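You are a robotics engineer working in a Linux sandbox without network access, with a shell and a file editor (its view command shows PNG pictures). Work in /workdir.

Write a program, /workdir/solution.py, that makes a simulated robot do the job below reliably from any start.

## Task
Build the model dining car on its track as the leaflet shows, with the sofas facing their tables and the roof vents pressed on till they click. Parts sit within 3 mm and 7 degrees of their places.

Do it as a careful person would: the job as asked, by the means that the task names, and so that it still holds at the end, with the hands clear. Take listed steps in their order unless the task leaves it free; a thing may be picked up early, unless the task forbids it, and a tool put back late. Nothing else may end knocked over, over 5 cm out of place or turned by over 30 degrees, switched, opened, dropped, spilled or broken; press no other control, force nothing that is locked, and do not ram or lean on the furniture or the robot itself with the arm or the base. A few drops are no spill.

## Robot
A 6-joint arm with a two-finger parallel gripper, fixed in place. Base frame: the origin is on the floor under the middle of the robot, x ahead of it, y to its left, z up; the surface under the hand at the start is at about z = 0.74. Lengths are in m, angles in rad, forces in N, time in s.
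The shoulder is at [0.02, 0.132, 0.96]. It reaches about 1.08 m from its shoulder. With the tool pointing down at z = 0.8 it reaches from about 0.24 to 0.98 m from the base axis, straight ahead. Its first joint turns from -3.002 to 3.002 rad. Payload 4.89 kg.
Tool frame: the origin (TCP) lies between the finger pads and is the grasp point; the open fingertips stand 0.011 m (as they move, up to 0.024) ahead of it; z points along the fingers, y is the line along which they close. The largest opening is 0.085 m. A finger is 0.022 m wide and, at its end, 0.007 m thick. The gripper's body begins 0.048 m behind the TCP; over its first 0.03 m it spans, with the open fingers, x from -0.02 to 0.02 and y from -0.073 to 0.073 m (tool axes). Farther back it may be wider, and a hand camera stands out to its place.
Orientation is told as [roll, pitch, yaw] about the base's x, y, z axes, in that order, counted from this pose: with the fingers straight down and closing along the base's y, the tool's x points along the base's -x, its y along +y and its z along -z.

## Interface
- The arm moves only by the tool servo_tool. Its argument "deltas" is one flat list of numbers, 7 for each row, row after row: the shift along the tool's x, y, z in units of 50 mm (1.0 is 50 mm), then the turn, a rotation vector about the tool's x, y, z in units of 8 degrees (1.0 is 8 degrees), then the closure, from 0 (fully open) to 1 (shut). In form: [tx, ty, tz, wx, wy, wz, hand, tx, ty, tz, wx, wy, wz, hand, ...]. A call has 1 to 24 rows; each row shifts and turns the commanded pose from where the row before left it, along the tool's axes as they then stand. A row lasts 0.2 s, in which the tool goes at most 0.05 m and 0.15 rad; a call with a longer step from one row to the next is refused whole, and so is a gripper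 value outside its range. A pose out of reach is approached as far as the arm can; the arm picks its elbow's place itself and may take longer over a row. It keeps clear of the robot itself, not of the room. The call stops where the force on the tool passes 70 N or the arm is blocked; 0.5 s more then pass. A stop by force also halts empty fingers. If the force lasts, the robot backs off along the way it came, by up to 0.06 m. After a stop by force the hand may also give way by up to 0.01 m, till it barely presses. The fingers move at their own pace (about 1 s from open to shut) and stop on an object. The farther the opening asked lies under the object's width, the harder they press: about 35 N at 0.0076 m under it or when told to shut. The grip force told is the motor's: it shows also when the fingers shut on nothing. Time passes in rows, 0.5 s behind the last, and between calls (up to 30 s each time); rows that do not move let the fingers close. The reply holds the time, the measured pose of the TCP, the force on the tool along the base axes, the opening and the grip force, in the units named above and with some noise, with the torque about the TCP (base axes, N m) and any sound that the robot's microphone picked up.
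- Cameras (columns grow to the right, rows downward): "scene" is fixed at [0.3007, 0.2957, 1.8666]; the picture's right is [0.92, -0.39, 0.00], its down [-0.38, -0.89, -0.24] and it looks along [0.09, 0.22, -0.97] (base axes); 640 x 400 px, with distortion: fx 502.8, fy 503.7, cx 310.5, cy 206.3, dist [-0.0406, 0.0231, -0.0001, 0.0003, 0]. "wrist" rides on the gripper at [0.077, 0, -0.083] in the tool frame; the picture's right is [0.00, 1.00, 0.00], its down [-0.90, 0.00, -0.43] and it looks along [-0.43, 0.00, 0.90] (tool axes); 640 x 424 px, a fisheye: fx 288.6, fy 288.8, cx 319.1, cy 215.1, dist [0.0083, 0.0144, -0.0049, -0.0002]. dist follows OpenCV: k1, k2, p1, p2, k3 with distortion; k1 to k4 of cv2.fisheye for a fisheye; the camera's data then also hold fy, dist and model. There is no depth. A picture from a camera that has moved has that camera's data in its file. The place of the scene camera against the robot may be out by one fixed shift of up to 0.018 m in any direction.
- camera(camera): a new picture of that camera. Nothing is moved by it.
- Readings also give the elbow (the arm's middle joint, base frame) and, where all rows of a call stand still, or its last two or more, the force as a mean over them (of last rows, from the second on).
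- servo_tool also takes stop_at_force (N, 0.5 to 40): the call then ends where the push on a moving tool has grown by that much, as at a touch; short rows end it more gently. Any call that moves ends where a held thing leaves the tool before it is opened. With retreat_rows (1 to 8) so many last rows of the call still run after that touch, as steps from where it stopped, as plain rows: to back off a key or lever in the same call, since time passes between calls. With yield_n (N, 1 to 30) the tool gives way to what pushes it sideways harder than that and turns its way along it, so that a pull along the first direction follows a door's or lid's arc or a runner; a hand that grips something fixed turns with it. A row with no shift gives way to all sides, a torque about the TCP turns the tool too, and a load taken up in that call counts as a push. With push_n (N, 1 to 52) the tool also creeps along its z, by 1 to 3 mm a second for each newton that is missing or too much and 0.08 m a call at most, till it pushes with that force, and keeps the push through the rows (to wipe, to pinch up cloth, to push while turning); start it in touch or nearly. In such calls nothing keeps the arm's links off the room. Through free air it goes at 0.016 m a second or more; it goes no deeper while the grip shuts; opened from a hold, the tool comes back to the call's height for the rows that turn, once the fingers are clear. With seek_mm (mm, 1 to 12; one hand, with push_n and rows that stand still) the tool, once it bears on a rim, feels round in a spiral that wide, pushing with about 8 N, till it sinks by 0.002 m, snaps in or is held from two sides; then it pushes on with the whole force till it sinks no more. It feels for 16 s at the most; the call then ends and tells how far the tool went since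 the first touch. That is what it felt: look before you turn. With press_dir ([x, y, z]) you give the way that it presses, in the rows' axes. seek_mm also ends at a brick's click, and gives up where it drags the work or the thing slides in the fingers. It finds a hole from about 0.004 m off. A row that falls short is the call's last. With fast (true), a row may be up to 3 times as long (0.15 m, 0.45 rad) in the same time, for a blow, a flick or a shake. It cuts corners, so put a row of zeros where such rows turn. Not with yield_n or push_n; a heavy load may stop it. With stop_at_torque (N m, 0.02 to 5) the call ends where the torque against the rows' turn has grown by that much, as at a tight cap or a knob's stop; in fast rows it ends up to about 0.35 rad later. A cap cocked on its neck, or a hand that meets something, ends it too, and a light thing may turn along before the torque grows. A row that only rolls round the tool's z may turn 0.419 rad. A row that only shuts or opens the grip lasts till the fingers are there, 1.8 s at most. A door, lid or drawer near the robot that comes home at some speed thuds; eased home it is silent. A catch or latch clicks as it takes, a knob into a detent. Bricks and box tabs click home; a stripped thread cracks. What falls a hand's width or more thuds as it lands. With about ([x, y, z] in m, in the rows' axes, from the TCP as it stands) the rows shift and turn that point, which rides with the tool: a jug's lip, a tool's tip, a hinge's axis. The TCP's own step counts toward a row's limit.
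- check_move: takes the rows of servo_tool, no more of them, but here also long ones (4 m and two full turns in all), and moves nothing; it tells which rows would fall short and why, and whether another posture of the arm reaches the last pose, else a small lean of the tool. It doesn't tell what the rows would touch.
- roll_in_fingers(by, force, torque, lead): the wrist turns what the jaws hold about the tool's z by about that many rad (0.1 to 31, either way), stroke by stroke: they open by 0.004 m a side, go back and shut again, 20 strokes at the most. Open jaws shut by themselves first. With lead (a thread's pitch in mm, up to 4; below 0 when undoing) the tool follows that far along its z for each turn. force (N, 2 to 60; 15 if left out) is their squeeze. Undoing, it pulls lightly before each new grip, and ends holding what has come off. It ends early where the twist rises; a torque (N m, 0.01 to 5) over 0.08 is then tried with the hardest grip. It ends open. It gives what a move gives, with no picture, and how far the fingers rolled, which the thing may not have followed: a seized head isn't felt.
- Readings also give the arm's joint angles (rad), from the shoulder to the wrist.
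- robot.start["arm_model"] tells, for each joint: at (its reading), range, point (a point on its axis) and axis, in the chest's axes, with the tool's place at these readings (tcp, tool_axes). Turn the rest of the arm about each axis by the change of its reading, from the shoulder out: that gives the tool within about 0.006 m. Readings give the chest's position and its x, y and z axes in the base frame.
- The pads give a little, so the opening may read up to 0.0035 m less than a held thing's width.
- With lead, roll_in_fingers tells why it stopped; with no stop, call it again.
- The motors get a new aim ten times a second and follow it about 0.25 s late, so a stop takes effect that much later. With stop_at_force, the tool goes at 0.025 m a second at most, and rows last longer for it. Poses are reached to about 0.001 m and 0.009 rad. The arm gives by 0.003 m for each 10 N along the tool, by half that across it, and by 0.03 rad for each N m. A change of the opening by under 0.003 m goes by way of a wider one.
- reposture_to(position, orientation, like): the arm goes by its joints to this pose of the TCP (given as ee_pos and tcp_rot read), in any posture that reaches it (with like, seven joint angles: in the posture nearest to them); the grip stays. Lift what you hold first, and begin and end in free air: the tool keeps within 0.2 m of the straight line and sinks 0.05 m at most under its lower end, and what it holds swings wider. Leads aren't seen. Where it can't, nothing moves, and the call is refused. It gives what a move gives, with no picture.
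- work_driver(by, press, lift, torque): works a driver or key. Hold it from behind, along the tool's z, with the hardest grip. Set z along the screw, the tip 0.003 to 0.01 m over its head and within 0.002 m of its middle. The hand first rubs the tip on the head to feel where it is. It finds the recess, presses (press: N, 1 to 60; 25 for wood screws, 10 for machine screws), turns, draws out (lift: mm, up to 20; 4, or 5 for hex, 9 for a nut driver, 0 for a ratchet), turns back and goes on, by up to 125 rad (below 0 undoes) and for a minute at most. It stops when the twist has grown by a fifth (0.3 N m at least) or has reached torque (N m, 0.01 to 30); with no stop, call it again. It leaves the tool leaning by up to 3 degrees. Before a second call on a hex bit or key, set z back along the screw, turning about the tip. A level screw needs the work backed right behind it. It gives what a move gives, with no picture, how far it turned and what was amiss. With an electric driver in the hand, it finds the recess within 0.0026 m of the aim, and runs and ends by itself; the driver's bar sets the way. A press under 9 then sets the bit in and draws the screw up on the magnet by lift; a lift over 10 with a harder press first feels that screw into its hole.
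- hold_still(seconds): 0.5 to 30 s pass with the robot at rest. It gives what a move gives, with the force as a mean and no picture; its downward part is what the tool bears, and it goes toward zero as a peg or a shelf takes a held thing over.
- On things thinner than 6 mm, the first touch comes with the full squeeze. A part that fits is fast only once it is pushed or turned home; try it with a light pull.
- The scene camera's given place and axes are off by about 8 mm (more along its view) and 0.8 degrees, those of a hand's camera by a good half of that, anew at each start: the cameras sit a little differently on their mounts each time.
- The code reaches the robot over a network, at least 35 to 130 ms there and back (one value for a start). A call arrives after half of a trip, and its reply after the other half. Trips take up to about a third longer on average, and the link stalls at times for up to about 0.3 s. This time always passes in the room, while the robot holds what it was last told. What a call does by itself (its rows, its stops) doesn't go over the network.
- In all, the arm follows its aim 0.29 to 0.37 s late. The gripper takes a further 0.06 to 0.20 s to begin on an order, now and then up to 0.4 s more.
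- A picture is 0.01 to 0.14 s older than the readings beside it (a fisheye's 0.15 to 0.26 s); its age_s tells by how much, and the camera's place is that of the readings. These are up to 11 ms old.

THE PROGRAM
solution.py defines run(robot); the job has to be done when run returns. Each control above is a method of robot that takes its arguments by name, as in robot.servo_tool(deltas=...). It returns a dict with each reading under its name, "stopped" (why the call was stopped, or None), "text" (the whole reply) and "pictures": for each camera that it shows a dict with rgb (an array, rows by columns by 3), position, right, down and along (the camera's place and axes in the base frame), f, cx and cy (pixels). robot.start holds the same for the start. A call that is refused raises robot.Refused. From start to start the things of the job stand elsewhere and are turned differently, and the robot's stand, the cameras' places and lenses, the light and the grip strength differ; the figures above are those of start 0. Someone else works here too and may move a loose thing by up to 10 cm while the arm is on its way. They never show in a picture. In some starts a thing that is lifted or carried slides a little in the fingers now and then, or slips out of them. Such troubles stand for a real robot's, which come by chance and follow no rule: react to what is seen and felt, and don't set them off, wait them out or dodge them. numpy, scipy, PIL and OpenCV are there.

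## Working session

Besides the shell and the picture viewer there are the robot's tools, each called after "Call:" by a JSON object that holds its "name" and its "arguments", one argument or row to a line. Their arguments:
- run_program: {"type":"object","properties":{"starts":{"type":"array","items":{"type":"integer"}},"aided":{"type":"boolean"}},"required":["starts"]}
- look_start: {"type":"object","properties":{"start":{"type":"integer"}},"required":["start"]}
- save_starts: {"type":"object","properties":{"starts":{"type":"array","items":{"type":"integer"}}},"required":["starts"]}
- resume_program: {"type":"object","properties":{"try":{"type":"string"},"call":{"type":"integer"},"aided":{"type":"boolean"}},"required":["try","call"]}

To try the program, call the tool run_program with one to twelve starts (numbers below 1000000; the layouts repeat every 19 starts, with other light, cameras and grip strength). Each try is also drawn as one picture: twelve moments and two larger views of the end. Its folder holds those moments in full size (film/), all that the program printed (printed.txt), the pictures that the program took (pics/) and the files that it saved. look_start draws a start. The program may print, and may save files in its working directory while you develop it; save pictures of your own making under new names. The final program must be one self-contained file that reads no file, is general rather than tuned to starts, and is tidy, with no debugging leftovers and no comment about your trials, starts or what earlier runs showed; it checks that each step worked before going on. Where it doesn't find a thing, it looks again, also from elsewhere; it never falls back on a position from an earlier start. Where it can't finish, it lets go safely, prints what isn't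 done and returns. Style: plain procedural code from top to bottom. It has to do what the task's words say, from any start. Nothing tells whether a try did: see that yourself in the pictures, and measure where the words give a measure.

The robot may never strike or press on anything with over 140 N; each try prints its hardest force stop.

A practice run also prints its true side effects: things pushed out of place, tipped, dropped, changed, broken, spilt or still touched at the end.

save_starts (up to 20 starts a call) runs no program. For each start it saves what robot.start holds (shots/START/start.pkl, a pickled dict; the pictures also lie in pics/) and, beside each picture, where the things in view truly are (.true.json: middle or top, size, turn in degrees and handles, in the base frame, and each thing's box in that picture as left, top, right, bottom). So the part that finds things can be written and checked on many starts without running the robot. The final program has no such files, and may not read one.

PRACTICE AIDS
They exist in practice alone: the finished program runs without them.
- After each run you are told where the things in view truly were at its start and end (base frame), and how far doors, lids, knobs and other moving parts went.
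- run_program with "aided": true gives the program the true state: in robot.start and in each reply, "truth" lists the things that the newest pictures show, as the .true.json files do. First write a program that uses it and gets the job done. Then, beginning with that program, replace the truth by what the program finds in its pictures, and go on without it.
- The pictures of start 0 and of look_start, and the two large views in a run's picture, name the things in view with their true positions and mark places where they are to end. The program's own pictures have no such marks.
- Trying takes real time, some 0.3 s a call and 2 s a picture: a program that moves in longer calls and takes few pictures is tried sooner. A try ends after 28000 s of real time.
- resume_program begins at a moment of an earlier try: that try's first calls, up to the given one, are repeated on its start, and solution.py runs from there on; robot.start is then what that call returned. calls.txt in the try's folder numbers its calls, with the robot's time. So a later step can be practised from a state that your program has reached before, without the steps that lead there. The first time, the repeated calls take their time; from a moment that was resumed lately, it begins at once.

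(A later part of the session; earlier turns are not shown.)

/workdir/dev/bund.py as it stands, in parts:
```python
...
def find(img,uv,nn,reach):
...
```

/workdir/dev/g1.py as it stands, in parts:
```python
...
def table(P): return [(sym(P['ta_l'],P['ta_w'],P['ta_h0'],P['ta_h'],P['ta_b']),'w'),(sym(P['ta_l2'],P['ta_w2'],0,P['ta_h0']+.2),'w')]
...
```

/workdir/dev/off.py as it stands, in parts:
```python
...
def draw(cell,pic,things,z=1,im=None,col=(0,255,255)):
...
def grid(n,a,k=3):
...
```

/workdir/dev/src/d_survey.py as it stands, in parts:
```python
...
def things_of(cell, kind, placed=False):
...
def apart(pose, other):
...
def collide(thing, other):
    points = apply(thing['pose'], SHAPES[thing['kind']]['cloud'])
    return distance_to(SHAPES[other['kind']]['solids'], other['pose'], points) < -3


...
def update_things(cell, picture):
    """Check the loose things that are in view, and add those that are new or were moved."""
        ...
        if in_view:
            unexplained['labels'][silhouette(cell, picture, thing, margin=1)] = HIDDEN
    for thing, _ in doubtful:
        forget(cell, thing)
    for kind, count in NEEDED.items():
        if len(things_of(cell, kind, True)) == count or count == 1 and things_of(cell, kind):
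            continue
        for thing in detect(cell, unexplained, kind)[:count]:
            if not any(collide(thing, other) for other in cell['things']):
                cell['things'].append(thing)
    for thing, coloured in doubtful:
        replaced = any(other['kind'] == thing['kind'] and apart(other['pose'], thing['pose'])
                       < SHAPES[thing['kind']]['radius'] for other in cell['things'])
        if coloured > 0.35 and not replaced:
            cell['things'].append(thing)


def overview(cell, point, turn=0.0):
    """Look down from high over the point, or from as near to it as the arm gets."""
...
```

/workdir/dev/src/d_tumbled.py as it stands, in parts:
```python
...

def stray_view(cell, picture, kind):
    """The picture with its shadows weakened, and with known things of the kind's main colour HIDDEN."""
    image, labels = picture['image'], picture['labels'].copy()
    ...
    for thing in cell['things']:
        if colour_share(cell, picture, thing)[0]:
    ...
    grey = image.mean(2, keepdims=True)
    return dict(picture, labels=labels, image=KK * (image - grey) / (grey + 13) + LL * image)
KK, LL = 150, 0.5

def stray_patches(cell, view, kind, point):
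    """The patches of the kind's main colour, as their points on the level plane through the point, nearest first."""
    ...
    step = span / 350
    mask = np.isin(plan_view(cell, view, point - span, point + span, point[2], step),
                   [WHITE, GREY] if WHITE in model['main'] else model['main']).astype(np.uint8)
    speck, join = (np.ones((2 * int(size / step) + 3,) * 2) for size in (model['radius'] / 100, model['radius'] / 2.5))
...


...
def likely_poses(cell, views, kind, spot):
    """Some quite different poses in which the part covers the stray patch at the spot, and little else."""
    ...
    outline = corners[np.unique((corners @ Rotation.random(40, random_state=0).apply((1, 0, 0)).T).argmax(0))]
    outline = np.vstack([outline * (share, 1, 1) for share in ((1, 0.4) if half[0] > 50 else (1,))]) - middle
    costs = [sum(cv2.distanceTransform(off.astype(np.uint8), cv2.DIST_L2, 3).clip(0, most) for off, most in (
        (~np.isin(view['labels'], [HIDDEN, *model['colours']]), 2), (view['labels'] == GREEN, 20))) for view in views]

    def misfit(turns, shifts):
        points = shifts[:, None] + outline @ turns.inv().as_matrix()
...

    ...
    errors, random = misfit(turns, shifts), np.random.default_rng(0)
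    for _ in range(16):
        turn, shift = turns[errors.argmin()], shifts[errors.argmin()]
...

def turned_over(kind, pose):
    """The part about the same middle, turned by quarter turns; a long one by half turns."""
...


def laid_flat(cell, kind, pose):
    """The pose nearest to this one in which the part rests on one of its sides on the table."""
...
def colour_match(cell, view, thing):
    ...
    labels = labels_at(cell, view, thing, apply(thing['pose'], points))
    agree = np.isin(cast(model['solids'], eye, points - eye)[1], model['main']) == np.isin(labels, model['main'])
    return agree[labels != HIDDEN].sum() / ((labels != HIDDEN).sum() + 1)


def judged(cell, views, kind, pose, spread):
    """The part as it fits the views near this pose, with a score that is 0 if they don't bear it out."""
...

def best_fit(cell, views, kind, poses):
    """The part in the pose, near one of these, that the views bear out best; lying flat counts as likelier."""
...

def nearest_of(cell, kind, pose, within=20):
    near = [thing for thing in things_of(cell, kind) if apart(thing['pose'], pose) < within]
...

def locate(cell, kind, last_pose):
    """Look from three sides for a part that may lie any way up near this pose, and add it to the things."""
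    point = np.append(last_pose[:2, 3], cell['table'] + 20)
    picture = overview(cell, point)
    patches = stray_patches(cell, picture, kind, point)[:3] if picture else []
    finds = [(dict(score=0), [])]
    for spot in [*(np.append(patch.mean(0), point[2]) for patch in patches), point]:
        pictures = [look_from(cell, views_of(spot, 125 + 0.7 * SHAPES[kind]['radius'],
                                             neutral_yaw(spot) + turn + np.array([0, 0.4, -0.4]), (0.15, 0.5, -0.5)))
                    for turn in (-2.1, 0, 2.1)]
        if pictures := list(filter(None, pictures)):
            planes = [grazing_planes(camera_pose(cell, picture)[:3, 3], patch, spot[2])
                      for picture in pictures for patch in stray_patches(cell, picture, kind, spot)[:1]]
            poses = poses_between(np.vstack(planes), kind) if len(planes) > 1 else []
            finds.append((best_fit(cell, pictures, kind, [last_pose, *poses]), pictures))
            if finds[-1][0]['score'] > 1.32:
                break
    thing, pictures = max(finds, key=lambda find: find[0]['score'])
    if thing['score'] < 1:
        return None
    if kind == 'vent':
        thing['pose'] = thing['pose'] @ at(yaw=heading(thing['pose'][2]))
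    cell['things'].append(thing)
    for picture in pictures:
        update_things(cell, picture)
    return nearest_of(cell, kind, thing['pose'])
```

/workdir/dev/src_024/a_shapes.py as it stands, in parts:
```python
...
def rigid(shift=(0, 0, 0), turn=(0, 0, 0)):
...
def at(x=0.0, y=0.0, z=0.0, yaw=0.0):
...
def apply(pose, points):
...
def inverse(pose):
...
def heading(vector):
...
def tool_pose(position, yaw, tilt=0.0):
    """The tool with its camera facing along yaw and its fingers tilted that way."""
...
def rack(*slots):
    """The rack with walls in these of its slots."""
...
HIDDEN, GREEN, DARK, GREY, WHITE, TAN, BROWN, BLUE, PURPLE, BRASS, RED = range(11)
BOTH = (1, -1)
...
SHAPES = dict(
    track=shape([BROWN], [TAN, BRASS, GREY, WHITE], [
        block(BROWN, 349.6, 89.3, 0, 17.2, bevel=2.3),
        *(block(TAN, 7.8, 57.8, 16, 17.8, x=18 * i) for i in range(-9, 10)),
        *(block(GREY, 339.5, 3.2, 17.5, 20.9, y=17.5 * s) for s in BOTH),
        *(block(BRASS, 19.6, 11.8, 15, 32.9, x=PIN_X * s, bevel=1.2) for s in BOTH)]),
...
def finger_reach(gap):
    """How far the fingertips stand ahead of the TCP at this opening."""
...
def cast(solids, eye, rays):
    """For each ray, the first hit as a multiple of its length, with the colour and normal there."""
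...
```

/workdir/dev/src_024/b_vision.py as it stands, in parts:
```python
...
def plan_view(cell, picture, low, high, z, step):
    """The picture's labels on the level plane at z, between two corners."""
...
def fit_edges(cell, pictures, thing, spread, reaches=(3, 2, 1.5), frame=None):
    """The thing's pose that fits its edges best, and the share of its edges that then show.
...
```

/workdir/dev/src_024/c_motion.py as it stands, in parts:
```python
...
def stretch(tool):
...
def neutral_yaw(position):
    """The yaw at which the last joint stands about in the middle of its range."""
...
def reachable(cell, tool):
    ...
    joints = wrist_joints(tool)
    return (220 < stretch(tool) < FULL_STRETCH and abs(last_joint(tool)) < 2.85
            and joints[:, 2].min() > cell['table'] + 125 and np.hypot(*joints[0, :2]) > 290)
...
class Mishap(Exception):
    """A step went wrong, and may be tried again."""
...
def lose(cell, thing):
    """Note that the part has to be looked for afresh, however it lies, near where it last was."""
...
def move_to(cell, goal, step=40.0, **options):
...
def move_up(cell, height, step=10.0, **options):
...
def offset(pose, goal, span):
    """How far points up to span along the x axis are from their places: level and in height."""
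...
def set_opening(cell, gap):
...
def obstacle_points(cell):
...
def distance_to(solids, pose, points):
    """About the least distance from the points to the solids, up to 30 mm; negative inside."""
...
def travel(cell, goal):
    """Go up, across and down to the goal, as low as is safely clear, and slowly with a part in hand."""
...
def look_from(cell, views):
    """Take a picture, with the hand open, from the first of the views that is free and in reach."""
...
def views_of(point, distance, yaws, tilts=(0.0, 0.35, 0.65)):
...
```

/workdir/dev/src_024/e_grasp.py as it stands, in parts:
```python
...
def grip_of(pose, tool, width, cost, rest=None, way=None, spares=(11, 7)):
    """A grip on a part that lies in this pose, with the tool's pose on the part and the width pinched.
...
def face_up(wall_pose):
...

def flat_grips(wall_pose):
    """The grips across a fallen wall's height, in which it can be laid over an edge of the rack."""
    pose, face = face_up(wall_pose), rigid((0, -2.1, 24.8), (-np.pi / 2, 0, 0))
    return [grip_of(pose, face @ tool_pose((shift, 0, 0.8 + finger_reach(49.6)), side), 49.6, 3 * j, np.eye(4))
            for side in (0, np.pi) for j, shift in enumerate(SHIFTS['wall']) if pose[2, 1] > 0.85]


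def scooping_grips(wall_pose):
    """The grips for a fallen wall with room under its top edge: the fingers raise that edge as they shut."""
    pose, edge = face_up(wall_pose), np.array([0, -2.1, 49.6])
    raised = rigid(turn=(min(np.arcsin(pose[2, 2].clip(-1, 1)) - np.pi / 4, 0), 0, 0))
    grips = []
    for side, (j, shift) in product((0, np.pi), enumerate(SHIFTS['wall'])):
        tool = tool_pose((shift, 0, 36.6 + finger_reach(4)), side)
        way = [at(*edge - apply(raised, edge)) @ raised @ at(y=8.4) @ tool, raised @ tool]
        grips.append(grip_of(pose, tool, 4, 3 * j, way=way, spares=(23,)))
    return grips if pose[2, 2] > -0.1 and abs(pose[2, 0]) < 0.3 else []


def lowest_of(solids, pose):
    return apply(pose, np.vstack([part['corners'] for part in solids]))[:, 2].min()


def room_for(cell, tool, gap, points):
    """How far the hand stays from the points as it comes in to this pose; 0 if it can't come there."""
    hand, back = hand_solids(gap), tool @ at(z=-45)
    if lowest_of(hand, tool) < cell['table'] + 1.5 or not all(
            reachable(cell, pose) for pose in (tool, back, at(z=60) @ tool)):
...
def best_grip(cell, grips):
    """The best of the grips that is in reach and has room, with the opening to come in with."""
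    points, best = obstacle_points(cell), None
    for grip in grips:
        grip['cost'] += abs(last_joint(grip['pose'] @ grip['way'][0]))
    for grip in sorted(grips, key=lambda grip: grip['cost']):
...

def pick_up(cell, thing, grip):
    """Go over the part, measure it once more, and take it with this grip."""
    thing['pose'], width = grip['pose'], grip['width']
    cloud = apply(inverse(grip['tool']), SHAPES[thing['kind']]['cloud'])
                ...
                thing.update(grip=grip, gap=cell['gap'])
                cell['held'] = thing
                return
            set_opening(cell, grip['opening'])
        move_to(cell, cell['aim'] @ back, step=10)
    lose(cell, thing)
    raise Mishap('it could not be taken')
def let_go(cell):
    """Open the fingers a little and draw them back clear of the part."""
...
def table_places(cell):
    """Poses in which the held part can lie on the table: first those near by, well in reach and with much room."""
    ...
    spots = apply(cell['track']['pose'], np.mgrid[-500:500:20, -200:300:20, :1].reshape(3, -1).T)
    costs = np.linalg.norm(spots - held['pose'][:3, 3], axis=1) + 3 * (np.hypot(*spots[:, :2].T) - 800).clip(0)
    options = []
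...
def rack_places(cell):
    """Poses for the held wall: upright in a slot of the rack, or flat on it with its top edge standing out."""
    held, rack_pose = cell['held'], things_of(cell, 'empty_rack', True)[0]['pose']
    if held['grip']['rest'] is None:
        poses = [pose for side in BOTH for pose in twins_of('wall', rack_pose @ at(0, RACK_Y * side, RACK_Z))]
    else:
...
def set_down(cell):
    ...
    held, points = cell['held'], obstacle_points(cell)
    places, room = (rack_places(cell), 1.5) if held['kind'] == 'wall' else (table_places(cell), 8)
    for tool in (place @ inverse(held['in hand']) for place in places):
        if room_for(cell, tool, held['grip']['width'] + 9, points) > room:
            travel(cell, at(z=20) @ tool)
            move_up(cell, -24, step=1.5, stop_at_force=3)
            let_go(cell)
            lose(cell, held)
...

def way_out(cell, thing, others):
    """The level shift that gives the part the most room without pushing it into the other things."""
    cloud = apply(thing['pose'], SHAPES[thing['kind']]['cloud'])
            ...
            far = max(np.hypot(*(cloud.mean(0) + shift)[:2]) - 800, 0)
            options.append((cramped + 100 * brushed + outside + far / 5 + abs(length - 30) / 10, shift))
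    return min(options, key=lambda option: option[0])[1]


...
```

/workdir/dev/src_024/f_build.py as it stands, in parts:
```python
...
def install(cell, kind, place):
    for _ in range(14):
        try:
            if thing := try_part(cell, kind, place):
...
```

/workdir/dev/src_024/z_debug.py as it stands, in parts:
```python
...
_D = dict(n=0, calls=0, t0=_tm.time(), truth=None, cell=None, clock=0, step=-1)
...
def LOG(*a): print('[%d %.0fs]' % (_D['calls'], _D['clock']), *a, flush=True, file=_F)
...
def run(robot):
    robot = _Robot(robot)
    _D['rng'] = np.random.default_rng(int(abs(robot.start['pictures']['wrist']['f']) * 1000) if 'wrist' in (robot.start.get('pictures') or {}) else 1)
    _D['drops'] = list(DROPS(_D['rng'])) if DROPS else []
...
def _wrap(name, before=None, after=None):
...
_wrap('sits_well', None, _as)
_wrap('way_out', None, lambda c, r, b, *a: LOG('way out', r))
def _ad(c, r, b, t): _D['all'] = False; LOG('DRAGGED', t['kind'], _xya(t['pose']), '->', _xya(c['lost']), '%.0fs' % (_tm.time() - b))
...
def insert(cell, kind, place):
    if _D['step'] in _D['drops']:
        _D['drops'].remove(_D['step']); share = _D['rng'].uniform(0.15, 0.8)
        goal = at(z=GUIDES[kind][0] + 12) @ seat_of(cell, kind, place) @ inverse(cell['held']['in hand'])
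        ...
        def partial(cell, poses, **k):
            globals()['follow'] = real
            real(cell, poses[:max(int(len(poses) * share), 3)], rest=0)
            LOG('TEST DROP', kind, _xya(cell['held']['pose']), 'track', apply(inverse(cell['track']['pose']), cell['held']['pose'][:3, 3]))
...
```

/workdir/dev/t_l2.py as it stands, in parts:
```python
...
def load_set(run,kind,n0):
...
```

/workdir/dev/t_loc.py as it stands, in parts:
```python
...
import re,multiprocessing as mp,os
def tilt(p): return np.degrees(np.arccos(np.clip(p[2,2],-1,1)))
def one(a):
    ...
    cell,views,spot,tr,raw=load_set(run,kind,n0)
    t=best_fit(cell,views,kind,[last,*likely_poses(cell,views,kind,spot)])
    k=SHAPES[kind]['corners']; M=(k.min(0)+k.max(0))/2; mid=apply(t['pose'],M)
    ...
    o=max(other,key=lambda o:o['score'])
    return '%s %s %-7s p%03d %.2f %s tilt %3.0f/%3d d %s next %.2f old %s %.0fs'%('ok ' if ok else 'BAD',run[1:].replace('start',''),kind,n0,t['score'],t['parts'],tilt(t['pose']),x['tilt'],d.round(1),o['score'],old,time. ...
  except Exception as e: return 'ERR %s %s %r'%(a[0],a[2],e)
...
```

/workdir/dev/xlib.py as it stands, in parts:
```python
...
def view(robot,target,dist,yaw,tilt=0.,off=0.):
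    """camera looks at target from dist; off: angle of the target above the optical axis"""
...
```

```bash
cd /workdir/dev; export OMP_NUM_THREADS=1 OPENBLAS_NUM_THREADS=1; cat > /tmp/l3.py <<'P'
exec(open('/workdir/dev/t_l2.py').read().split("if __name__")[0])
ims=[]
for run,n0 in (('024_start37',91),('024_start19',93),('024_start29',82)):
    cell,pics,spot,tr,raw=load_set(run,'wall',n0); print(spot,{(str(x['centre']),x['yaw'],x['tilt']) for x in tr})
    t0=time.time(); poses=likely_poses(cell,pics,'wall',spot); print(time.time()-t0)
    for q in poses: print('   ',apply(q,(0,0,25)).round(),q[:3,0],q[2,1:3])
    for p,r in zip(pics,raw): ims.append(draw(cell,r,[dict(kind='wall',pose=q) for q in poses[:1]]))
grid('/tmp/a.png',ims,3)
P
python /tmp/l3.py | awk 'NR%18<10' & timeout 500 python t_loc.py kind=end,counter,sofa,table,vent,roof,floor '024_*' '020_*'; wait
```

```text
[388.36 610.59 760.67] {('[0.383, 0.526, 0.818]', 135.0, 1), ('[0.403, 0.617, 0.809]', -167.0, 78)}
2.8499207496643066
    [416. 621. 793.] [-0.97 -0.17  0.16] [-0.85  0.49]
    [415. 621. 791.] [ 0.97  0.18 -0.18] [0.87 0.47]
    [415. 621. 792.] [ 0.97  0.18 -0.17] [-0.86 -0.49]
    [415. 621. 791.] [-0.97 -0.18  0.17] [ 0.87 -0.47]
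    [415. 620. 792.] [-0.97 -0.18  0.16] [-0.86  0.48]
    [415. 621. 791.] [-0.97 -0.18  0.17] [ 0.87 -0.47]
    [437. 628. 804.] [ 0.96  0.24 -0.12] [-0.98 -0.15]
    [435. 627. 803.] [ 0.97  0.24 -0.02] [ 0.9  -0.43]
[352.94 640.22 759.84] {('[0.411, 0.575, 0.781]', -45.0, 4), ('[0.487, 0.487, 0.818]', -45.0, 0)}
3.082254648208618
    [382. 608. 789.] [-0.32  0.95  0.01] [-0.99 -0.15]
    [382. 609. 789.] [ 0.33 -0.94 -0.06] [-0.96  0.28]
    [380. 610. 790.] [-0.33  0.94  0.06] [0.96 0.28]
    [396. 600. 793.] [ 0.57 -0.82  0.04] [1.   0.05]
    [379. 610. 789.] [-0.32  0.94  0.06] [0.96 0.27]
    [398. 655. 813.] [-0.47 -0.88  0.03] [-0.82  0.57]
    [355. 588. 837.] [-0.49 -0.87  0.  ] [0.98 0.2 ]
    [385. 641. 798.] [-0.04 -0.99  0.11] [-0.99  0.07]
[332.37 553.99 760.62] {('[0.353, 0.528, 0.753]', -46.0, 115), ('[0.415, 0.416, 0.818]', -45.0, 0)}
3.6226117610931396
    [356. 531. 771.] [-0.7   0.71 -0.07] [-0.99 -0.14]
    [355. 529. 767.] [ 0.7  -0.72  0.01] [ 0.97 -0.25]
    [356. 531. 778.] [-0.7   0.71 -0.1 ] [0.95 0.31]
    [356. 529. 764.] [ 0.69 -0.72  0.01] [-0.99  0.15]
    [356. 530. 761.] [ 0.69 -0.73  0.01] [-1.    0.01]
    [356. 530. 772.] [-0.7   0.72 -0.06] [0.96 0.29]
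    [355. 529. 767.] [-0.69  0.72 -0.01] [0.96 0.28]
    [358. 536. 785.] [-0.66  0.75  0.11] [ 0.82 -0.56]
ok  20_9 counter p027 1.92 [0.87 0.95 0.8 ] tilt   0/  0 d [-0.9  0.2 -0.9] next 0.00 old 0/1.84 17s
ok  24_22 counter p031 1.95 [0.89 0.95 0.83] tilt   0/  0 d [-1.2  0.8 -1.1] next 1.27 old 84/1.34 18s
ok  24_22 counter p036 1.88 [0.81 0.94 0.86] tilt  90/ 90 d [-0.7 -0.1 -0.7] next 1.55 old 90/1.59 15s
ok  24_22 counter p051 1.88 [0.83 0.94 0.82] tilt   0/  0 d [-0.8  0.5 -1.1] next 1.26 old 0/2.10 12s
ok  24_28 counter p035 1.87 [0.84 0.94 0.78] tilt   0/  0 d [ 0.4 -0.4 -0.7] next 0.00 old 0/2.08 14s
ok  20_5 end     p063 1.88 [0.84 0.96 0.77] tilt   0/  0 d [ 0.  -0.2 -0.2] next 1.72 old 0/1.85 26s
ok  24_20 end     p069 1.78 [0.73 0.94 0.82] tilt   0/  0 d [-0.2 -0.6 -0.4] next 1.60 old 180/1.86 25s
ok  24_20 end     p074 1.78 [0.74 0.94 0.82] tilt   0/  0 d [-0.4 -0.2 -0.4] next 1.62 old 0/1.74 27s
ok  20_6 floor   p022 2.10 [0.97 0.97 0.91] tilt   0/  0 d [-1.1 -0.4 -0.8] next 0.00 old 0/1.89 35s
ok  24_37 floor   p029 1.55 [0.77 0.7  0.86] tilt   0/  0 d [ 0.4  0.  -0.9] next 0.00 old 0/1.67 13s
ok  20_3 roof    p082 1.81 [0.7  0.94 0.96] tilt   0/  0 d [-0.2  0.9  0.3] next 1.60 old 6/1.68 16s
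ok  20_4 roof    p081 1.83 [0.72 0.94 0.96] tilt   0/  0 d [0.2 1.2 0.2] next 0.00 old 0/1.65 16s
ok  20_11 sofa    p044 1.89 [0.83 0.87 0.9 ] tilt   0/  0 d [ 0.5 -0.7 -1.4] next 1.54 old 0/1.79 22s
ok  20_11 sofa    p053 1.90 [0.83 0.87 0.91] tilt   0/  0 d [ 0.  -0.4 -1.4] next 1.46 old 0/1.78 21s
ok  20_15 sofa    p049 1.75 [0.74 0.84 0.87] tilt   0/  0 d [-0.3 -0.  -1.4] next 1.32 old 0/1.74 22s
ok  20_18 sofa    p049 1.74 [0.7  0.9  0.87] tilt  90/ 90 d [ 0.3 -0.6 -0.3] next 1.32 old 90/1.76 23s
ok  20_18 sofa    p054 1.62 [0.6  0.86 0.88] tilt   0/  0 d [-0.3 -0.6 -0.8] next 1.41 old 0/1.74 24s
ok  20_18 sofa    p063 1.59 [0.59 0.83 0.87] tilt   0/  0 d [ 0.8 -0.8 -0.8] next 1.32 old 0/1.72 21s
ok  20_3 sofa    p040 1.57 [0.55 0.87 0.89] tilt   0/  0 d [-0.8  0.7 -0.8] next 1.40 old 0/1.66 21s
ok  20_8 sofa    p044 1.87 [0.82 0.87 0.89] tilt   0/  0 d [ 0.3  0.1 -0.9] next 1.36 old 0/1.69 20s
ok  24_22 sofa    p076 1.83 [0.77 0.88 0.89] tilt   0/  0 d [-0.8 -0.1 -1.3] next 1.48 old 0/2.01 12s
ok  24_37 sofa    p059 1.80 [0.73 0.9  0.92] tilt  90/ 90 d [ 0.8  0.6 -0.6] next 1.52 old 90/1.91 12s
ok  24_37 sofa    p064 1.66 [0.63 0.87 0.88] tilt   0/  0 d [ 0.5  0.1 -1.1] next 1.46 old 0/1.93 11s
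ok  20_12 table   p030 1.97 [0.89 0.93 0.86] tilt   0/  0 d [ 0.1  0.6 -0.9] next 1.34 old 0/1.81 11s
ok  20_2 table   p031 1.34 [0.74 0.85 0.35] tilt 135/134 d [ 0.3 -0.6 -0.1] next 1.14 old None 13s
ok  20_2 table   p055 1.55 [0.7  0.91 0.51] tilt 180/180 d [-0.2 -0.4 -0.9] next 1.13 old 0/1.06 13s
ok  20_2 table   p068 1.53 [0.71 0.83 0.52] tilt 180/180 d [ 0.1 -1.  -0.9] next 1.17 old 0/1.13 12s
ok  20_5 table   p030 1.97 [0.9  0.92 0.86] tilt   0/  0 d [ 0.7 -0.6 -0.9] next 1.29 old 0/1.79 10s
ok  20_7 table   p031 1.84 [0.8  0.9  0.83] tilt   0/  0 d [-0.2 -0.8 -1. ] next 1.32 old 0/1.77 10s
ok  20_7 table   p040 1.91 [0.89 0.89 0.81] tilt   0/  0 d [ 0.6 -0.8 -1. ] next 1.34 old 0/1.82 11s
ok  24_19 table   p044 1.95 [0.9  0.91 0.84] tilt   0/  0 d [ 0.9  0.2 -0.5] next 1.34 old 0/1.99 14s
ok  24_19 table   p049 1.98 [0.92 0.92 0.85] tilt   0/  0 d [ 0.9 -0.5 -0.5] next 1.31 old 0/2.04 15s
ok  24_20 table   p040 1.90 [0.83 0.94 0.86] tilt   0/  0 d [ 0.3 -0.4 -1.1] next 1.33 old 0/1.98 13s
ok  24_21 table   p036 1.91 [0.82 0.92 0.9 ] tilt   0/  0 d [-0.5  1.  -0.6] next 1.34 old 0/1.94 11s
ok  24_24 table   p035 1.39 [0.73 0.89 0.43] tilt  72/ 71 d [-1.   0.9 -0.6] next 1.13 old 72/1.59 11s
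ok  24_24 table   p040 1.96 [0.9  0.92 0.85] tilt   0/  0 d [-0.7  0.7 -1.1] next 1.34 old 0/1.99 13s
ok  24_24 table   p049 1.90 [0.85 0.93 0.83] tilt   0/  0 d [-0.2  0.7 -1.1] next 1.31 old 0/1.97 10s
ok  24_35 table   p036 0.00 [0.   0.15 0.16] tilt   0/  0 d [ 0.2  0.6 -1.1] next 0.00 old 0/2.01 10s
ok  20_4 vent    p090 1.91 [0.97 0.79 0.76] tilt   0/  0 d [-0.3  0.3 -0.9] next 1.43 old 8/1.69 7s
```

```bash
cd /workdir/dev; export OMP_NUM_THREADS=1 OPENBLAS_NUM_THREADS=1; python - <<'P'
s=open('src/d_tumbled.py').read()
a=s.index('    for _ in range(16):'); b=s.index('def turned_over')
s=s[:a]+'''    for _ in range(12):
        turn, shift = turns[errors.argmin()], shifts[errors.argmin()]
        errors[(turns * turn.inv()).magnitude() < 0.7] = np.inf
        spread = np.diag([*np.full(3, model['radius'] / 8), 0.2, 0.2, 0.2]) ** 2
        for _ in range(25):
            nudges = random.multivariate_normal(np.zeros(6), spread, 150)
            best = nudges[misfit(turn * Rotation.from_rotvec(nudges[:, 3:]), shift + nudges[:, :3]).argsort()[:15]]
            turn, shift = turn * Rotation.from_rotvec(best.mean(0)[3:]), shift + best.mean(0)[:3]
            spread = 0.25 * spread + 0.75 * best.T @ best / len(best)
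        poses.append(rigid(shift, turn.as_rotvec()) @ at(*-middle))
        if DBG: print('%.2f'%misfit(Rotation.concatenate([turn]), shift[None])[0], shift.round(), poses[-1][:3,0], poses[-1][2,1:3], np.sqrt(np.diag(spread))[:3])
    return poses
DBG=0

'''+s[b:]
open('src/d_tumbled.py','w').write(s)
P
sed -i 's/^ims=\[\]/ims=[]; DBG=1/; /for q in poses: print/d' /tmp/l3.py; python /tmp/l3.py | awk '/{/{n=0} n++<7'
```

```text
[388.36 610.59 760.67] {('[0.383, 0.526, 0.818]', 135.0, 1), ('[0.403, 0.617, 0.809]', -167.0, 78)}
0.61 [415. 620. 792.] [-0.97 -0.18  0.16] [-0.86  0.48] [0.02 0.02 0.03]
0.83 [415. 621. 791.] [ 0.97  0.18 -0.17] [0.87 0.47] [0.02 0.01 0.06]
0.87 [437. 627. 807.] [ 0.96  0.25 -0.14] [-0.98 -0.11] [0.05 0.05 0.09]
0.78 [420. 623. 790.] [-0.97 -0.17  0.15] [ 0.82 -0.55] [0.27 0.08 0.31]
0.96 [434. 627. 804.] [-0.97 -0.23  0.01] [-0.9  -0.44] [0.02 0.01 0.04]
0.88 [437. 627. 804.] [ 0.96  0.24 -0.12] [-0.98 -0.15] [0.03 0.03 0.07]
[352.94 640.22 759.84] {('[0.487, 0.487, 0.818]', -45.0, 0), ('[0.411, 0.575, 0.781]', -45.0, 4)}
3.81 [390. 614. 823.] [-0.58  0.8  -0.16] [-0.92 -0.36] [0.02 0.01 0.03]
1.80 [410. 570. 800.] [ 0.57 -0.82 -0.07] [-0.91  0.4 ] [0.1  0.08 0.14]
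2.23 [430. 596. 804.] [-0.76  0.65 -0.05] [ 1.   -0.04] [0.03 0.03 0.09]
2.31 [420. 602. 790.] [ 0.76 -0.64  0.1 ] [0.95 0.28] [0.05 0.03 0.15]
3.42 [391. 614. 821.] [-0.59  0.8  -0.15] [0.93 0.34] [0.01 0.02 0.03]
1.55 [411. 574. 811.] [ 0.68 -0.72  0.09] [-0.32  0.94] [0.39 0.47 1.26]
[332.37 553.99 760.62] {('[0.415, 0.416, 0.818]', -45.0, 0), ('[0.353, 0.528, 0.753]', -46.0, 115)}
1.13 [356. 529. 767.] [-0.69  0.72 -0.01] [-0.96 -0.28] [0.01 0.02 0.02]
0.85 [355. 527. 752.] [ 0.69 -0.72  0.  ] [0.92 0.39] [0.21 0.28 0.27]
0.83 [355. 528. 752.] [-0.69  0.73  0.  ] [ 0.92 -0.39] [0.06 0.11 0.17]
1.08 [356. 529. 767.] [ 0.69 -0.72  0.02] [-0.96  0.27] [0.01 0.02 0.04]
1.19 [356. 532. 776.] [ 0.7  -0.71  0.1 ] [-0.96  0.24] [0.02 0.01 0.08]
0.96 [355. 528. 767.] [-0.69  0.72 -0.01] [0.96 0.28] [0.01 0.02 0.02]
```

View /tmp/a.png

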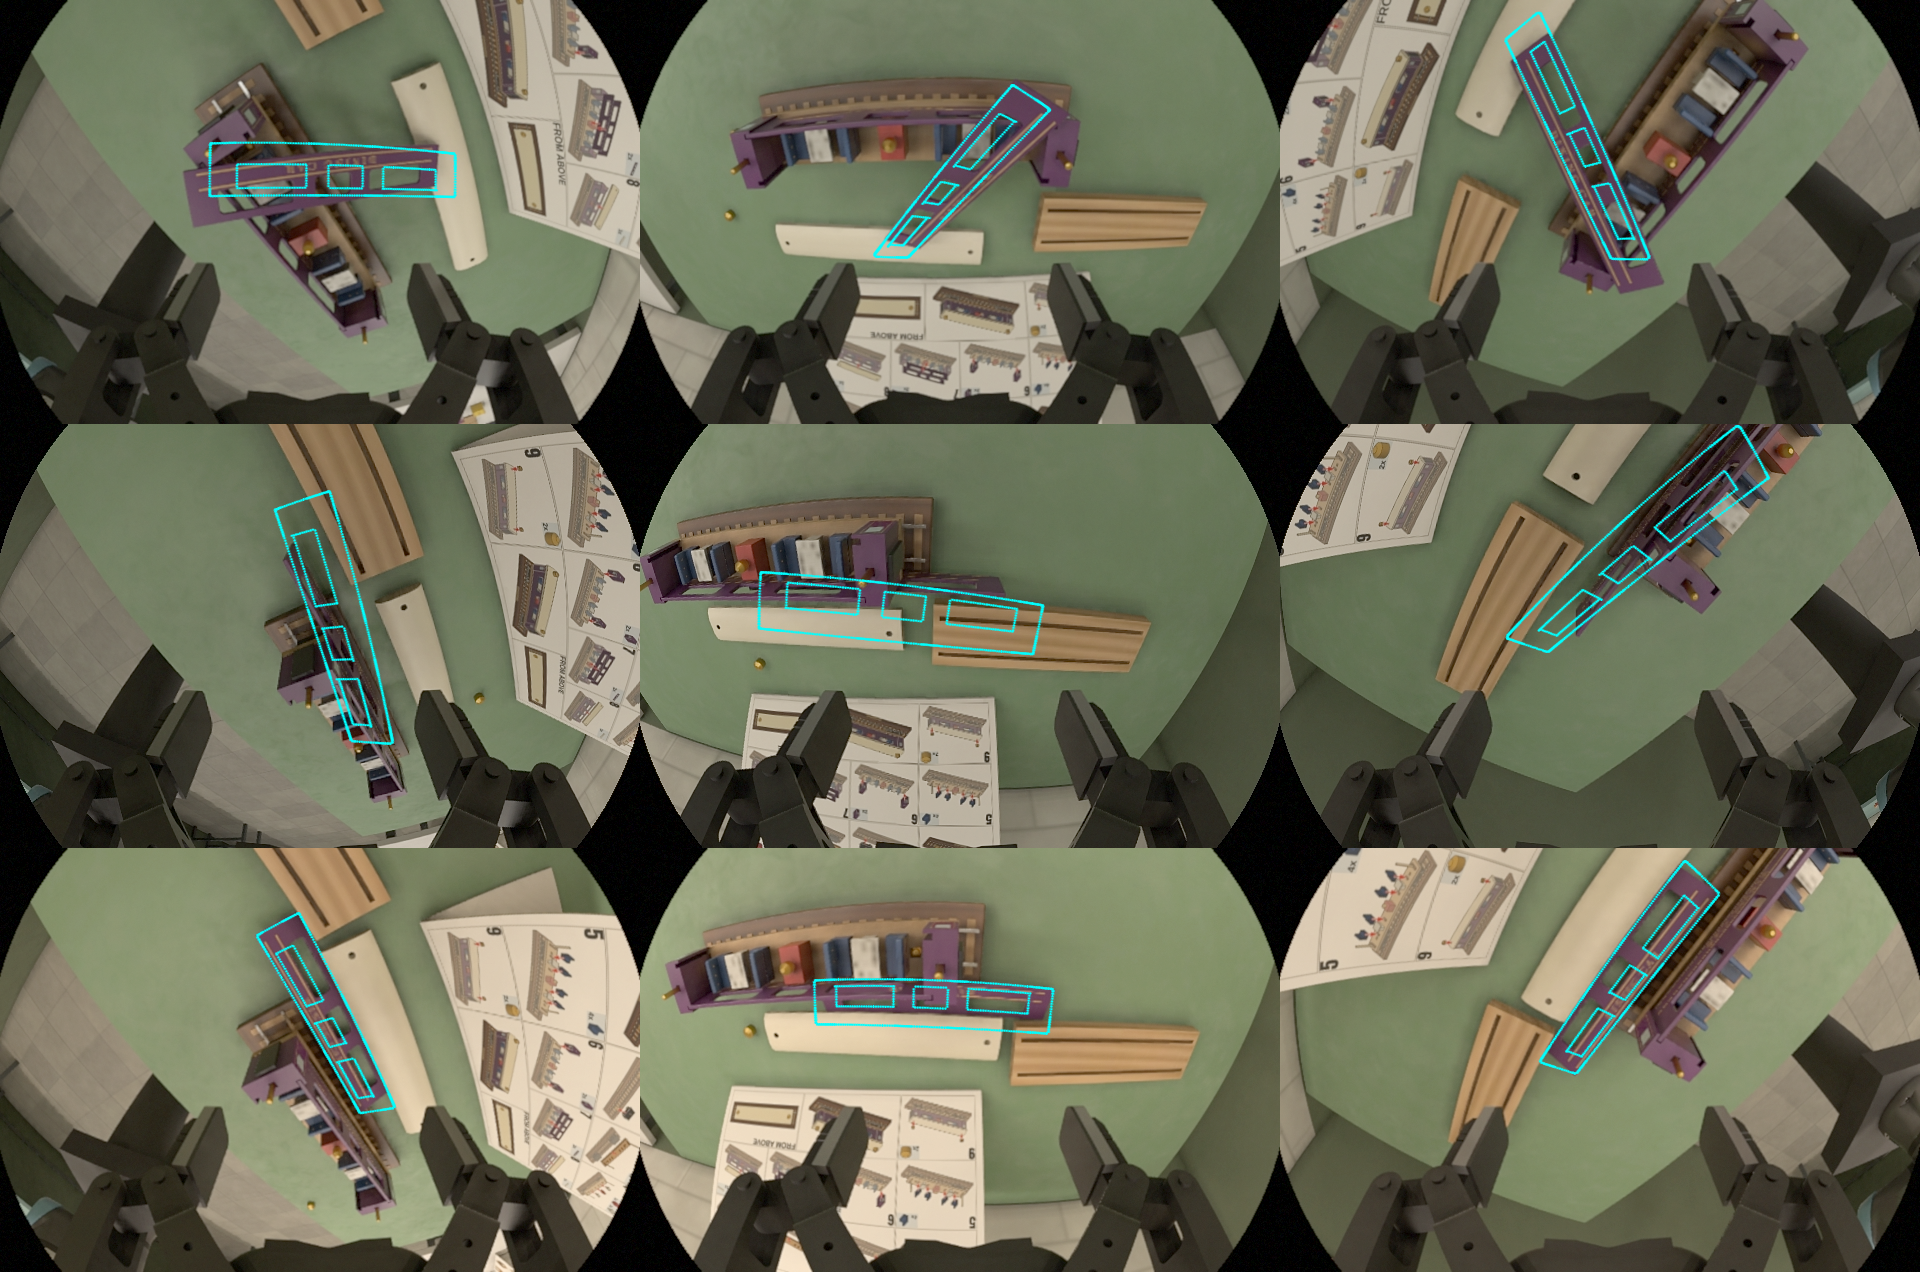

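```bash
cd /workdir/dev; export OMP_NUM_THREADS=1 OPENBLAS_NUM_THREADS=1; python - <<'P'
s=open('src/d_tumbled.py').read()
a=s.index('    costs = [sum'); b=s.index('    def misfit')
s=s[:a]+'''    costs = [sum(cv2.distanceTransform(off.astype(np.uint8), cv2.DIST_L2, 3).clip(0, 25) / 2 for off in (
        ~np.isin(view['labels'], [HIDDEN, *main_colours(kind)]), view['labels'] == GREEN)) for view in views]

'''+s[b:]
s=s.replace("((1, 0.4) if half[0] > 50 else (1,))","((1, 0.6, 0.2) if half[0] > 50 else (1,))")
s=s.replace("""def stray_view(""",'''def main_colours(kind):
    """What a part's main body may look like: a white one is grey in the shade."""
    return [WHITE, GREY] if WHITE in SHAPES[kind]['main'] else SHAPES[kind]['main']


def stray_view(''')
s=s.replace("""    mask = np.isin(plan_view(cell, view, point - span, point + span, point[2], step),
                   [WHITE, GREY] if WHITE in model['main'] else model['main']).astype(np.uint8)""","""    mask = np.isin(plan_view(cell, view, point - span, point + span, point[2], step), main_colours(kind)).astype(np.uint8)""")
s=s.replace("""    agree = np.isin(cast(model['solids'], eye, points - eye)[1], model['main']) == np.isin(labels, model['main'])""","""    expected = cast(model['solids'], eye, points - eye)[1]
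    agree = np.isin(expected, model['main']) == np.isin(labels, main_colours(thing['kind']))""")
open('src/d_tumbled.py','w').write(s)
P
python /tmp/l3.py | awk '/{/{n=0} n++<9'
```

```text
[388.36 610.59 760.67] {('[0.403, 0.617, 0.809]', -167.0, 78), ('[0.383, 0.526, 0.818]', 135.0, 1)}
1.29 [437. 623. 797.] [-0.95 -0.2   0.23] [-0.88  0.42] [0.03 0.02 0.05]
0.52 [403. 617. 806.] [ 0.91  0.22 -0.36] [0.88 0.32] [0.02 0.02 0.03]
0.42 [403. 617. 806.] [-0.91 -0.22  0.35] [ 0.88 -0.33] [0.06 0.03 0.05]
0.47 [403. 616. 806.] [ 0.91  0.22 -0.34] [-0.88 -0.34] [0.03 0.01 0.04]
1.79 [413. 619. 803.] [-0.96 -0.2   0.22] [-0.8  -0.56] [0.03 0.02 0.01]
0.47 [403. 616. 806.] [ 0.91  0.22 -0.34] [-0.88 -0.34] [0.06 0.02 0.08]
2.00 [406. 617. 803.] [ 0.96  0.19 -0.22] [ 0.77 -0.6 ] [0.03 0.03 0.07]
1.60 [412. 619. 802.] [-0.95 -0.2   0.22] [0.8  0.56] [0.01 0.01 0.03]
[352.94 640.22 759.84] {('[0.487, 0.487, 0.818]', -45.0, 0), ('[0.411, 0.575, 0.781]', -45.0, 4)}
0.91 [417. 574. 795.] [-0.73  0.68 -0.01] [-0.07 -1.  ] [0.33 0.46 0.53]
0.48 [408. 571. 793.] [ 0.67 -0.72  0.14] [-0.07 -0.99] [0.84 0.27 0.7 ]
0.73 [412. 572. 780.] [ 0.71 -0.7  -0.08] [-0.01  1.  ] [0.15 0.21 0.31]
0.96 [405. 567. 803.] [-0.65  0.75 -0.16] [-0.07  0.98] [0.3  0.87 0.71]
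2.94 [406. 567. 804.] [ 0.71 -0.7  -0.11] [-0.45 -0.89] [0.37 0.79 1.26]
0.54 [410. 573. 781.] [ 0.71 -0.7  -0.02] [-0.02 -1.  ] [0.48 0.27 0.91]
0.42 [410. 572. 793.] [-0.69  0.71 -0.11] [-0.05  0.99] [0.34 0.22 1.14]
5.67 [411. 633. 884.] [-0.66  0.38 -0.65] [-0.74 -0.16] [0.09 0.05 0.06]
[332.37 553.99 760.62] {('[0.415, 0.416, 0.818]', -45.0, 0), ('[0.353, 0.528, 0.753]', -46.0, 115)}
0.31 [354. 527. 754.] [-0.69  0.73  0.  ] [-0.89  0.46] [0.02 0.01 0.04]
0.32 [354. 527. 754.] [-0.69  0.73 -0.  ] [ 0.88 -0.47] [0.02 0.02 0.02]
0.29 [354. 527. 754.] [ 0.69 -0.73  0.  ] [0.88 0.47] [0.02 0.03 0.02]
0.30 [354. 527. 753.] [ 0.68 -0.73  0.  ] [-0.9  -0.44] [0.02 0.02 0.04]
0.32 [354. 528. 753.] [ 0.68 -0.73  0.  ] [-0.9  -0.45] [0.1  0.07 0.1 ]
0.29 [354. 527. 754.] [ 0.69 -0.73 -0.  ] [0.88 0.47] [0.02 0.03 0.03]
0.30 [354. 527. 753.] [ 0.68 -0.73  0.  ] [-0.9  -0.45] [0.02 0.02 0.04]
0.32 [354. 527. 754.] [-0.69  0.73  0.  ] [ 0.88 -0.47] [0.02 0.02 0.03]
```

```bash
cd /workdir/dev; python - <<'P'
def edit(f,*pairs):
    s=open('src/'+f).read()
    for a,b in pairs:
        assert s.count(a)==1,(f,a,s.count(a))
        s=s.replace(a,b)
    open('src/'+f,'w').write(s)
s=open('src/d_tumbled.py').read()
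a=s.index('def locate')
s=s[:a]+'''def locate(cell, kind, last_pose):
    """Look from three sides for a part that may lie any way up near this pose, and add it to the things."""
    point = np.append(last_pose[:2, 3], cell['table'] + 20)
    picture = overview(cell, point)
    patches = stray_patches(cell, stray_view(cell, picture, kind), kind, point)[:3] if picture else []
    finds = [(dict(score=0), [])]
    for spot in [*(np.append(patch.mean(0), point[2]) for patch in patches), point]:
        yaws = neutral_yaw(spot) + 0.4 * np.sin(2 * cell['tries']) + np.array([0, 0.4, -0.4])
        pictures = [look_from(cell, views_of(spot, 125 + 0.7 * SHAPES[kind]['radius'], yaws + turn, (0.15, 0.5, -0.5)))
                    for turn in (-2.1, 0, 2.1)]
        if pictures := list(filter(None, pictures)):
            views = [stray_view(cell, picture, kind) for picture in pictures]
            finds.append((best_fit(cell, views, kind, last_pose, likely_poses(cell, views, kind, spot)), pictures))
            if finds[-1][0]['score'] > 1.3:
                break
    thing, pictures = max(finds, key=lambda find: find[0]['score'])
    if thing['score'] < 1:
        return None
    if kind == 'vent':
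        thing['pose'] = thing['pose'] @ at(yaw=heading(thing['pose'][2]))
    cell['things'].append(thing)
    for picture in pictures:
        update_things(cell, picture)
    return nearest_of(cell, kind, thing['pose'])


'''
a=s.index('def best_fit'); b=s.index('def nearest_of')
s=s[:a]+'''def best_fit(cell, views, kind, last_pose, poses):
    """The part in the pose, near one of these, that the views bear out best.

    It counts as a little likelier that it lies as it last did, or flat on the table.
    """
    turn = 3 / SHAPES[kind]['radius']
    free, level = (3, 3, 3, 0.1, 0.1, turn), (3, 3, 0, 0, 0, turn)
    options = [judged(cell, views, kind, last_pose, free, 1.05), *(judged(cell, views, kind, pose, free) for pose in poses)]
    for option in sorted(options, key=lambda thing: -thing['score'])[:1 if turn > 0.05 else 3]:
        options += [judged(cell, views, kind, pose, free) for pose in turned_over(kind, option['pose'])]
    for option in sorted(options, key=lambda thing: -thing['score'])[:8]:
        options.append(judged(cell, views, kind, laid_flat(cell, kind, option['pose']), level, 1.1))
    return max(options, key=lambda thing: thing['score'])


'''+s[b:]
a=s.index('def judged'); b=s.index('def best_fit')
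s=s[:a]+'''def judged(cell, views, kind, pose, spread, bonus=1.0):
    """The part as it fits the views near this pose, with a score that is low if they don't bear it out."""
    thing = dict(kind=kind, pose=pose, placed=False)
    for reaches in ((6, 4), (3, 2, 1.5)):
        thing['pose'], quality = fit_edges(cell, views, thing, spread, reaches)
    overlap, match = (np.mean([measure(cell, view, thing) for view in views])
                      for measure in (colour_overlap, colour_match))
    sunk = cell['table'] - apply(thing['pose'], SHAPES[kind]['corners'])[:, 2].min()
    weight = bonus if quality > 0.45 and overlap > 0.33 and sunk < 4 else 0.5
    return dict(thing, pose=at(z=max(sunk, 0)) @ thing['pose'], score=weight * (quality + (overlap + match) / 2))


'''+s[b:]
s=s.replace("image=KK * (image - grey) / (grey + 13) + LL * image)\nKK, LL = 150, 0.5\n","image=150 * (image - grey) / (grey + 13) + image / 2)\n\n")
s=s.replace("        if DBG: print('%.2f'%misfit(Rotation.concatenate([turn]), shift[None])[0], shift.round(), poses[-1][:3,0], poses[-1][2,1:3], np.sqrt(np.diag(spread))[:3])\n","").replace("DBG=0\n","\n")
open('src/d_tumbled.py','w').write(s)

edit('c_motion.py',("220 < stretch(tool)","165 < stretch(tool)"))
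edit('d_survey.py',
("""    return distance_to(SHAPES[other['kind']]['solids'], other['pose'], points) < -3""",
"""    return distance_to(SHAPES[other['kind']]['solids'], other['pose'], points) < (3 if other['kind'] == 'leaflet' else -3)"""),
("""            if not any(collide(thing, other) for other in cell['things']):
""","""            surplus = sum(other['kind'] == kind for other in cell['things']) >= count
            if thing['score'] > 1.45 * surplus and not any(collide(thing, other) for other in cell['things']):
"""))
s=open('src/e_grasp.py').read()
a=s.index('def flat_grips'); b=s.index('def lowest_of')
s=s[:a]+'''def flat_grips(wall_pose):
    """The grips across a fallen wall, or across one of its rails, in which it can be laid over an edge of the rack."""
    pose, grips = face_up(wall_pose), []
    for (width, middle, shifts), side, way, depth in product(
            ((49.6, 24.8, (0, 28, 56, 84, 112)), (20, 10, (0, 58, 86)), (7, 46, (0, 58, 86))), (0, np.pi), BOTH, (4, -0.8)):
        face = rigid((0, -2.1, middle), (-np.pi / 2, 0, 0))
        grips += [grip_of(pose, face @ tool_pose((way * shift, 0, finger_reach(width) - depth), side), width,
                          shift / 12 - width / 8 - depth, np.eye(4)) for shift in shifts]
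    return grips if pose[2, 1] > 0.8 else []


def scooping_grips(wall_pose):
    """The grips for a fallen wall with room under its top edge: the fingers raise that edge as they shut.

    Those near its ends only serve to stand it in the rack again.
    """
    pose, edge = face_up(wall_pose), np.array([0, -2.1, 49.6])
    raised = rigid(turn=(min(np.arcsin(pose[2, 2].clip(-1, 1)) - np.pi / 4, 0), 0, 0))
    grips = []
    for side, shift in product((0, np.pi), range(-112, 113, 28)):
        tool = tool_pose((shift, 0, 36.6 + finger_reach(4)), side)
        way = [at(*edge - apply(raised, edge)) @ raised @ at(y=8.4) @ tool, raised @ tool]
        grips.append(grip_of(pose, tool, 4, abs(shift) / 6, np.eye(4) if abs(shift) > 60 else None, way, (23,)))
    return grips if pose[2, 2] > -0.1 and abs(pose[2, 0]) < 0.3 else []


'''+s[b:]
open('src/e_grasp.py','w').write(s)
edit('e_grasp.py',
('''    """The best of the grips that is in reach and has room, with the opening to come in with."""
    points, best = obstacle_points(cell), None
    for grip in grips:
''','''    """The best of the grips that is in reach, has room and has not just failed, with the opening to come in with."""
    points, best = obstacle_points(cell), None
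    grips = [grip for grip in grips if not any(
        max(offset(grip['pose'] @ grip['way'][0], tool, 30)) < 4 for tool in cell['failed grips'])]
    for grip in grips:
'''),
('''                cell['held'] = thing
                return
            set_opening(cell, grip['opening'])
''','''                cell['held'] = thing
                return
            set_opening(cell, grip['opening'])
        cell['failed grips'].append(way[0])
'''),
('''    costs = np.linalg.norm(spots - held['pose'][:3, 3], axis=1) + 3 * (np.hypot(*spots[:, :2].T) - 800).clip(0)''',
'''    costs = np.linalg.norm(spots - held['pose'][:3, 3], axis=1) + 3 * (abs(np.hypot(*spots[:, :2].T) - 630) - 170).clip(0)'''),
("    if held['grip']['rest'] is None:\n        poses","    if held['grip']['width'] < 5:\n        poses"),
('''    places, room = (rack_places(cell), 1.5) if held['kind'] == 'wall' else (table_places(cell), 8)
    for tool in (place @ inverse(held['in hand']) for place in places):
        if room_for(cell, tool, held['grip']['width'] + 9, points) > room:
            travel(cell, at(z=20) @ tool)
            move_up(cell, -24, step=1.5, stop_at_force=3)
''','''    places, room, lift = (rack_places(cell), 1.5, 6) if held['kind'] == 'wall' else (table_places(cell), 8, 0)
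    for tool in (place @ inverse(held['in hand']) for place in places):
        if room_for(cell, at(z=lift) @ tool, held['grip']['width'] + 9, points) > room:
            travel(cell, at(z=20) @ tool)
            move_up(cell, -26, step=1.5, stop_at_force=3)
'''),
('''def way_out(cell, thing, others):
''','''def under_car(cell, points):
    """Whether any of the points lies under the car's floor, or nearly."""
    return any((abs(apply(inverse(floor['pose']), points) - (0, 0, -30)) < (160, 35, 37)).all(1).any()
               for floor in things_of(cell, 'floor', True))


def way_out(cell, thing, others):
'''),
('''            options.append((cramped + 100 * brushed + outside + far / 5 + abs(length - 30) / 10, shift))
    return min(options, key=lambda option: option[0])[1]
''','''            cost = cramped + 100 * brushed + 200 * under_car(cell, cloud + shift) + outside + far / 5
            options.append((cost + abs(length - 30) / 10, shift))
    return min(options, key=lambda option: option[0])[1]


def draw_out(cell):
    """Slide the part that has just been taken out from under the car: lifted there, it would tip the car over."""
    held = cell['held']
    cloud = SHAPES[held['kind']]['cloud']
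    if under_car(cell, apply(held['pose'], cloud)):
        shift = way_out(cell, held, obstacle_points(cell))
        move_to(cell, at(*shift + (0, 0, 2)) @ cell['aim'], step=3, stop_at_force=5)
    if under_car(cell, apply(held['pose'], cloud)):
        let_go(cell)
        lose(cell, held)
        raise Mishap('it is still under the car')
'''))
edit('f_build.py',
("    pick_up(cell, thing, grip)\n","    pick_up(cell, thing, grip)\n    draw_out(cell)\n"),
("""    for _ in range(14):
        try:""","""    cell['failed grips'] = []
    for cell['tries'] in range(14):
        try:"""))
edit('z_debug.py',
("int(abs(robot.start['pictures']['wrist']['f']) * 1000) if 'wrist' in (robot.start.get('pictures') or {}) else 1","int(robot.start['pictures']['wrist']['rgb'].sum()) if 'wrist' in (robot.start.get('pictures') or {}) else 1"),
("share = _D['rng'].uniform(0.15, 0.8)","rows = int(_D['rng'].integers(5, 15))"),
("poses[:max(int(len(poses) * share), 3)]","poses[:min(rows, len(poses) - 1)]"),
("_wrap('way_out'","_wrap('draw_out', lambda c: c['held']['pose'], lambda c, r, b: apart(b, c['held']['pose']) > 2 and LOG('DRAWN OUT', c['held']['pose'][:3, 3] - b[:3, 3]))\n_wrap('way_out'"))
P
sed -i "s/t=best_fit(cell,views,kind,\[last,\*likely_poses(cell,views,kind,spot)\])/OPTIONS.clear(); t=best_fit(cell,views,kind,last,likely_poses(cell,views,kind,spot))/; s/t\['parts'\]/''/; s/^def tilt/OPTIONS=[]; _j=judged\ndef judged(*a):\n    OPTIONS.append(_j(*a)); return OPTIONS[-1]\ndef tilt/" t_loc.py
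export OMP_NUM_THREADS=1 OPENBLAS_NUM_THREADS=1; time timeout 570 python t_loc.py kind=wall 024_start19 024_start20 024_start22 024_start29 024_start36 024_start37 024_start28; grep -n "def \|^class " t_grip.py t_wall.py
```

```text
ok  24_19 wall    p093 1.38  tilt   4/  4 d [ 0.4 -0.4  0.9] next 1.26 old 0/1.05 29s
ok  24_19 wall    p102 1.36  tilt   4/  4 d [ 0.4 -0.6 -0.2] next 1.17 old None 29s
ok  24_20 wall    p095 1.40  tilt   1/  0 d [-0.6  0.   0.6] next 1.27 old None 21s
ok  24_20 wall    p106 1.36  tilt   1/  0 d [-0.5 -0.3  0.4] next 1.35 old 0/1.16 23s
BAD 24_20 wall    p159 0.90  tilt  66/  5 d [ 18.7  -2.1 -17.5] next 0.42 old 146/1.03 22s
BAD 24_22 wall    p109 1.51  tilt  70/ 73 d [-1.2  0.6 -2.9] next 1.18 old 65/1.32 20s
BAD 24_22 wall    p116 1.53  tilt  70/ 73 d [-1.3  0.6 -3. ] next 1.20 old 65/1.35 22s
ok  24_22 wall    p158 1.52  tilt  69/ 73 d [-1.1  0.6 -2.8] next 1.22 old 66/1.37 19s
ok  24_28 wall    p088 1.45  tilt  94/ 93 d [ 0.2  0.3 -0.8] next 1.20 old 92/1.37 20s
ok  24_28 wall    p095 1.51  tilt  89/ 90 d [-0.2 -0.9  0.1] next 1.27 old 90/1.52 17s
ok  24_28 wall    p103 1.50  tilt   0/  0 d [ 0.1 -0.6  0.8] next 1.29 old 0/1.33 18s
ok  24_29 wall    p082 1.45  tilt 115/115 d [-0.7 -0.5 -1.2] next 1.21 old 96/1.30 19s
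ok  24_29 wall    p106 1.54  tilt  75/ 77 d [-0.6 -0.  -1.5] next 1.19 old 90/1.23 20s
ok  24_29 wall    p115 1.56  tilt  76/ 77 d [-0.7 -0.8 -1.9] next 1.19 old 90/1.17 17s
ok  24_36 wall    p080 1.47  tilt  90/ 91 d [ 0.7  1.4 -0.3] next 1.20 old 88/1.39 20s
ok  24_36 wall    p087 1.42  tilt  90/ 90 d [0.6 1.1 0.3] next 1.16 old 90/1.47 18s
BAD 24_36 wall    p095 1.33  tilt 173/  5 d [-0.7  0.4  1.2] next 1.31 old 5/1.32 17s
ok  24_37 wall    p091 1.45  tilt  77/ 78 d [0.6 0.2 0.2] next 1.15 old None 22s
t_grip.py:2:class Mock:
t_grip.py:4:    def __init__(s,cell): s.c=cell; s.tool=cell['tool'].copy(); s.rows=0; s.path=[]
t_grip.py:5:    def servo_tool(s,deltas,**k):
real	3m12.609s
user	6m6.571s
sys	0m5.113s
```

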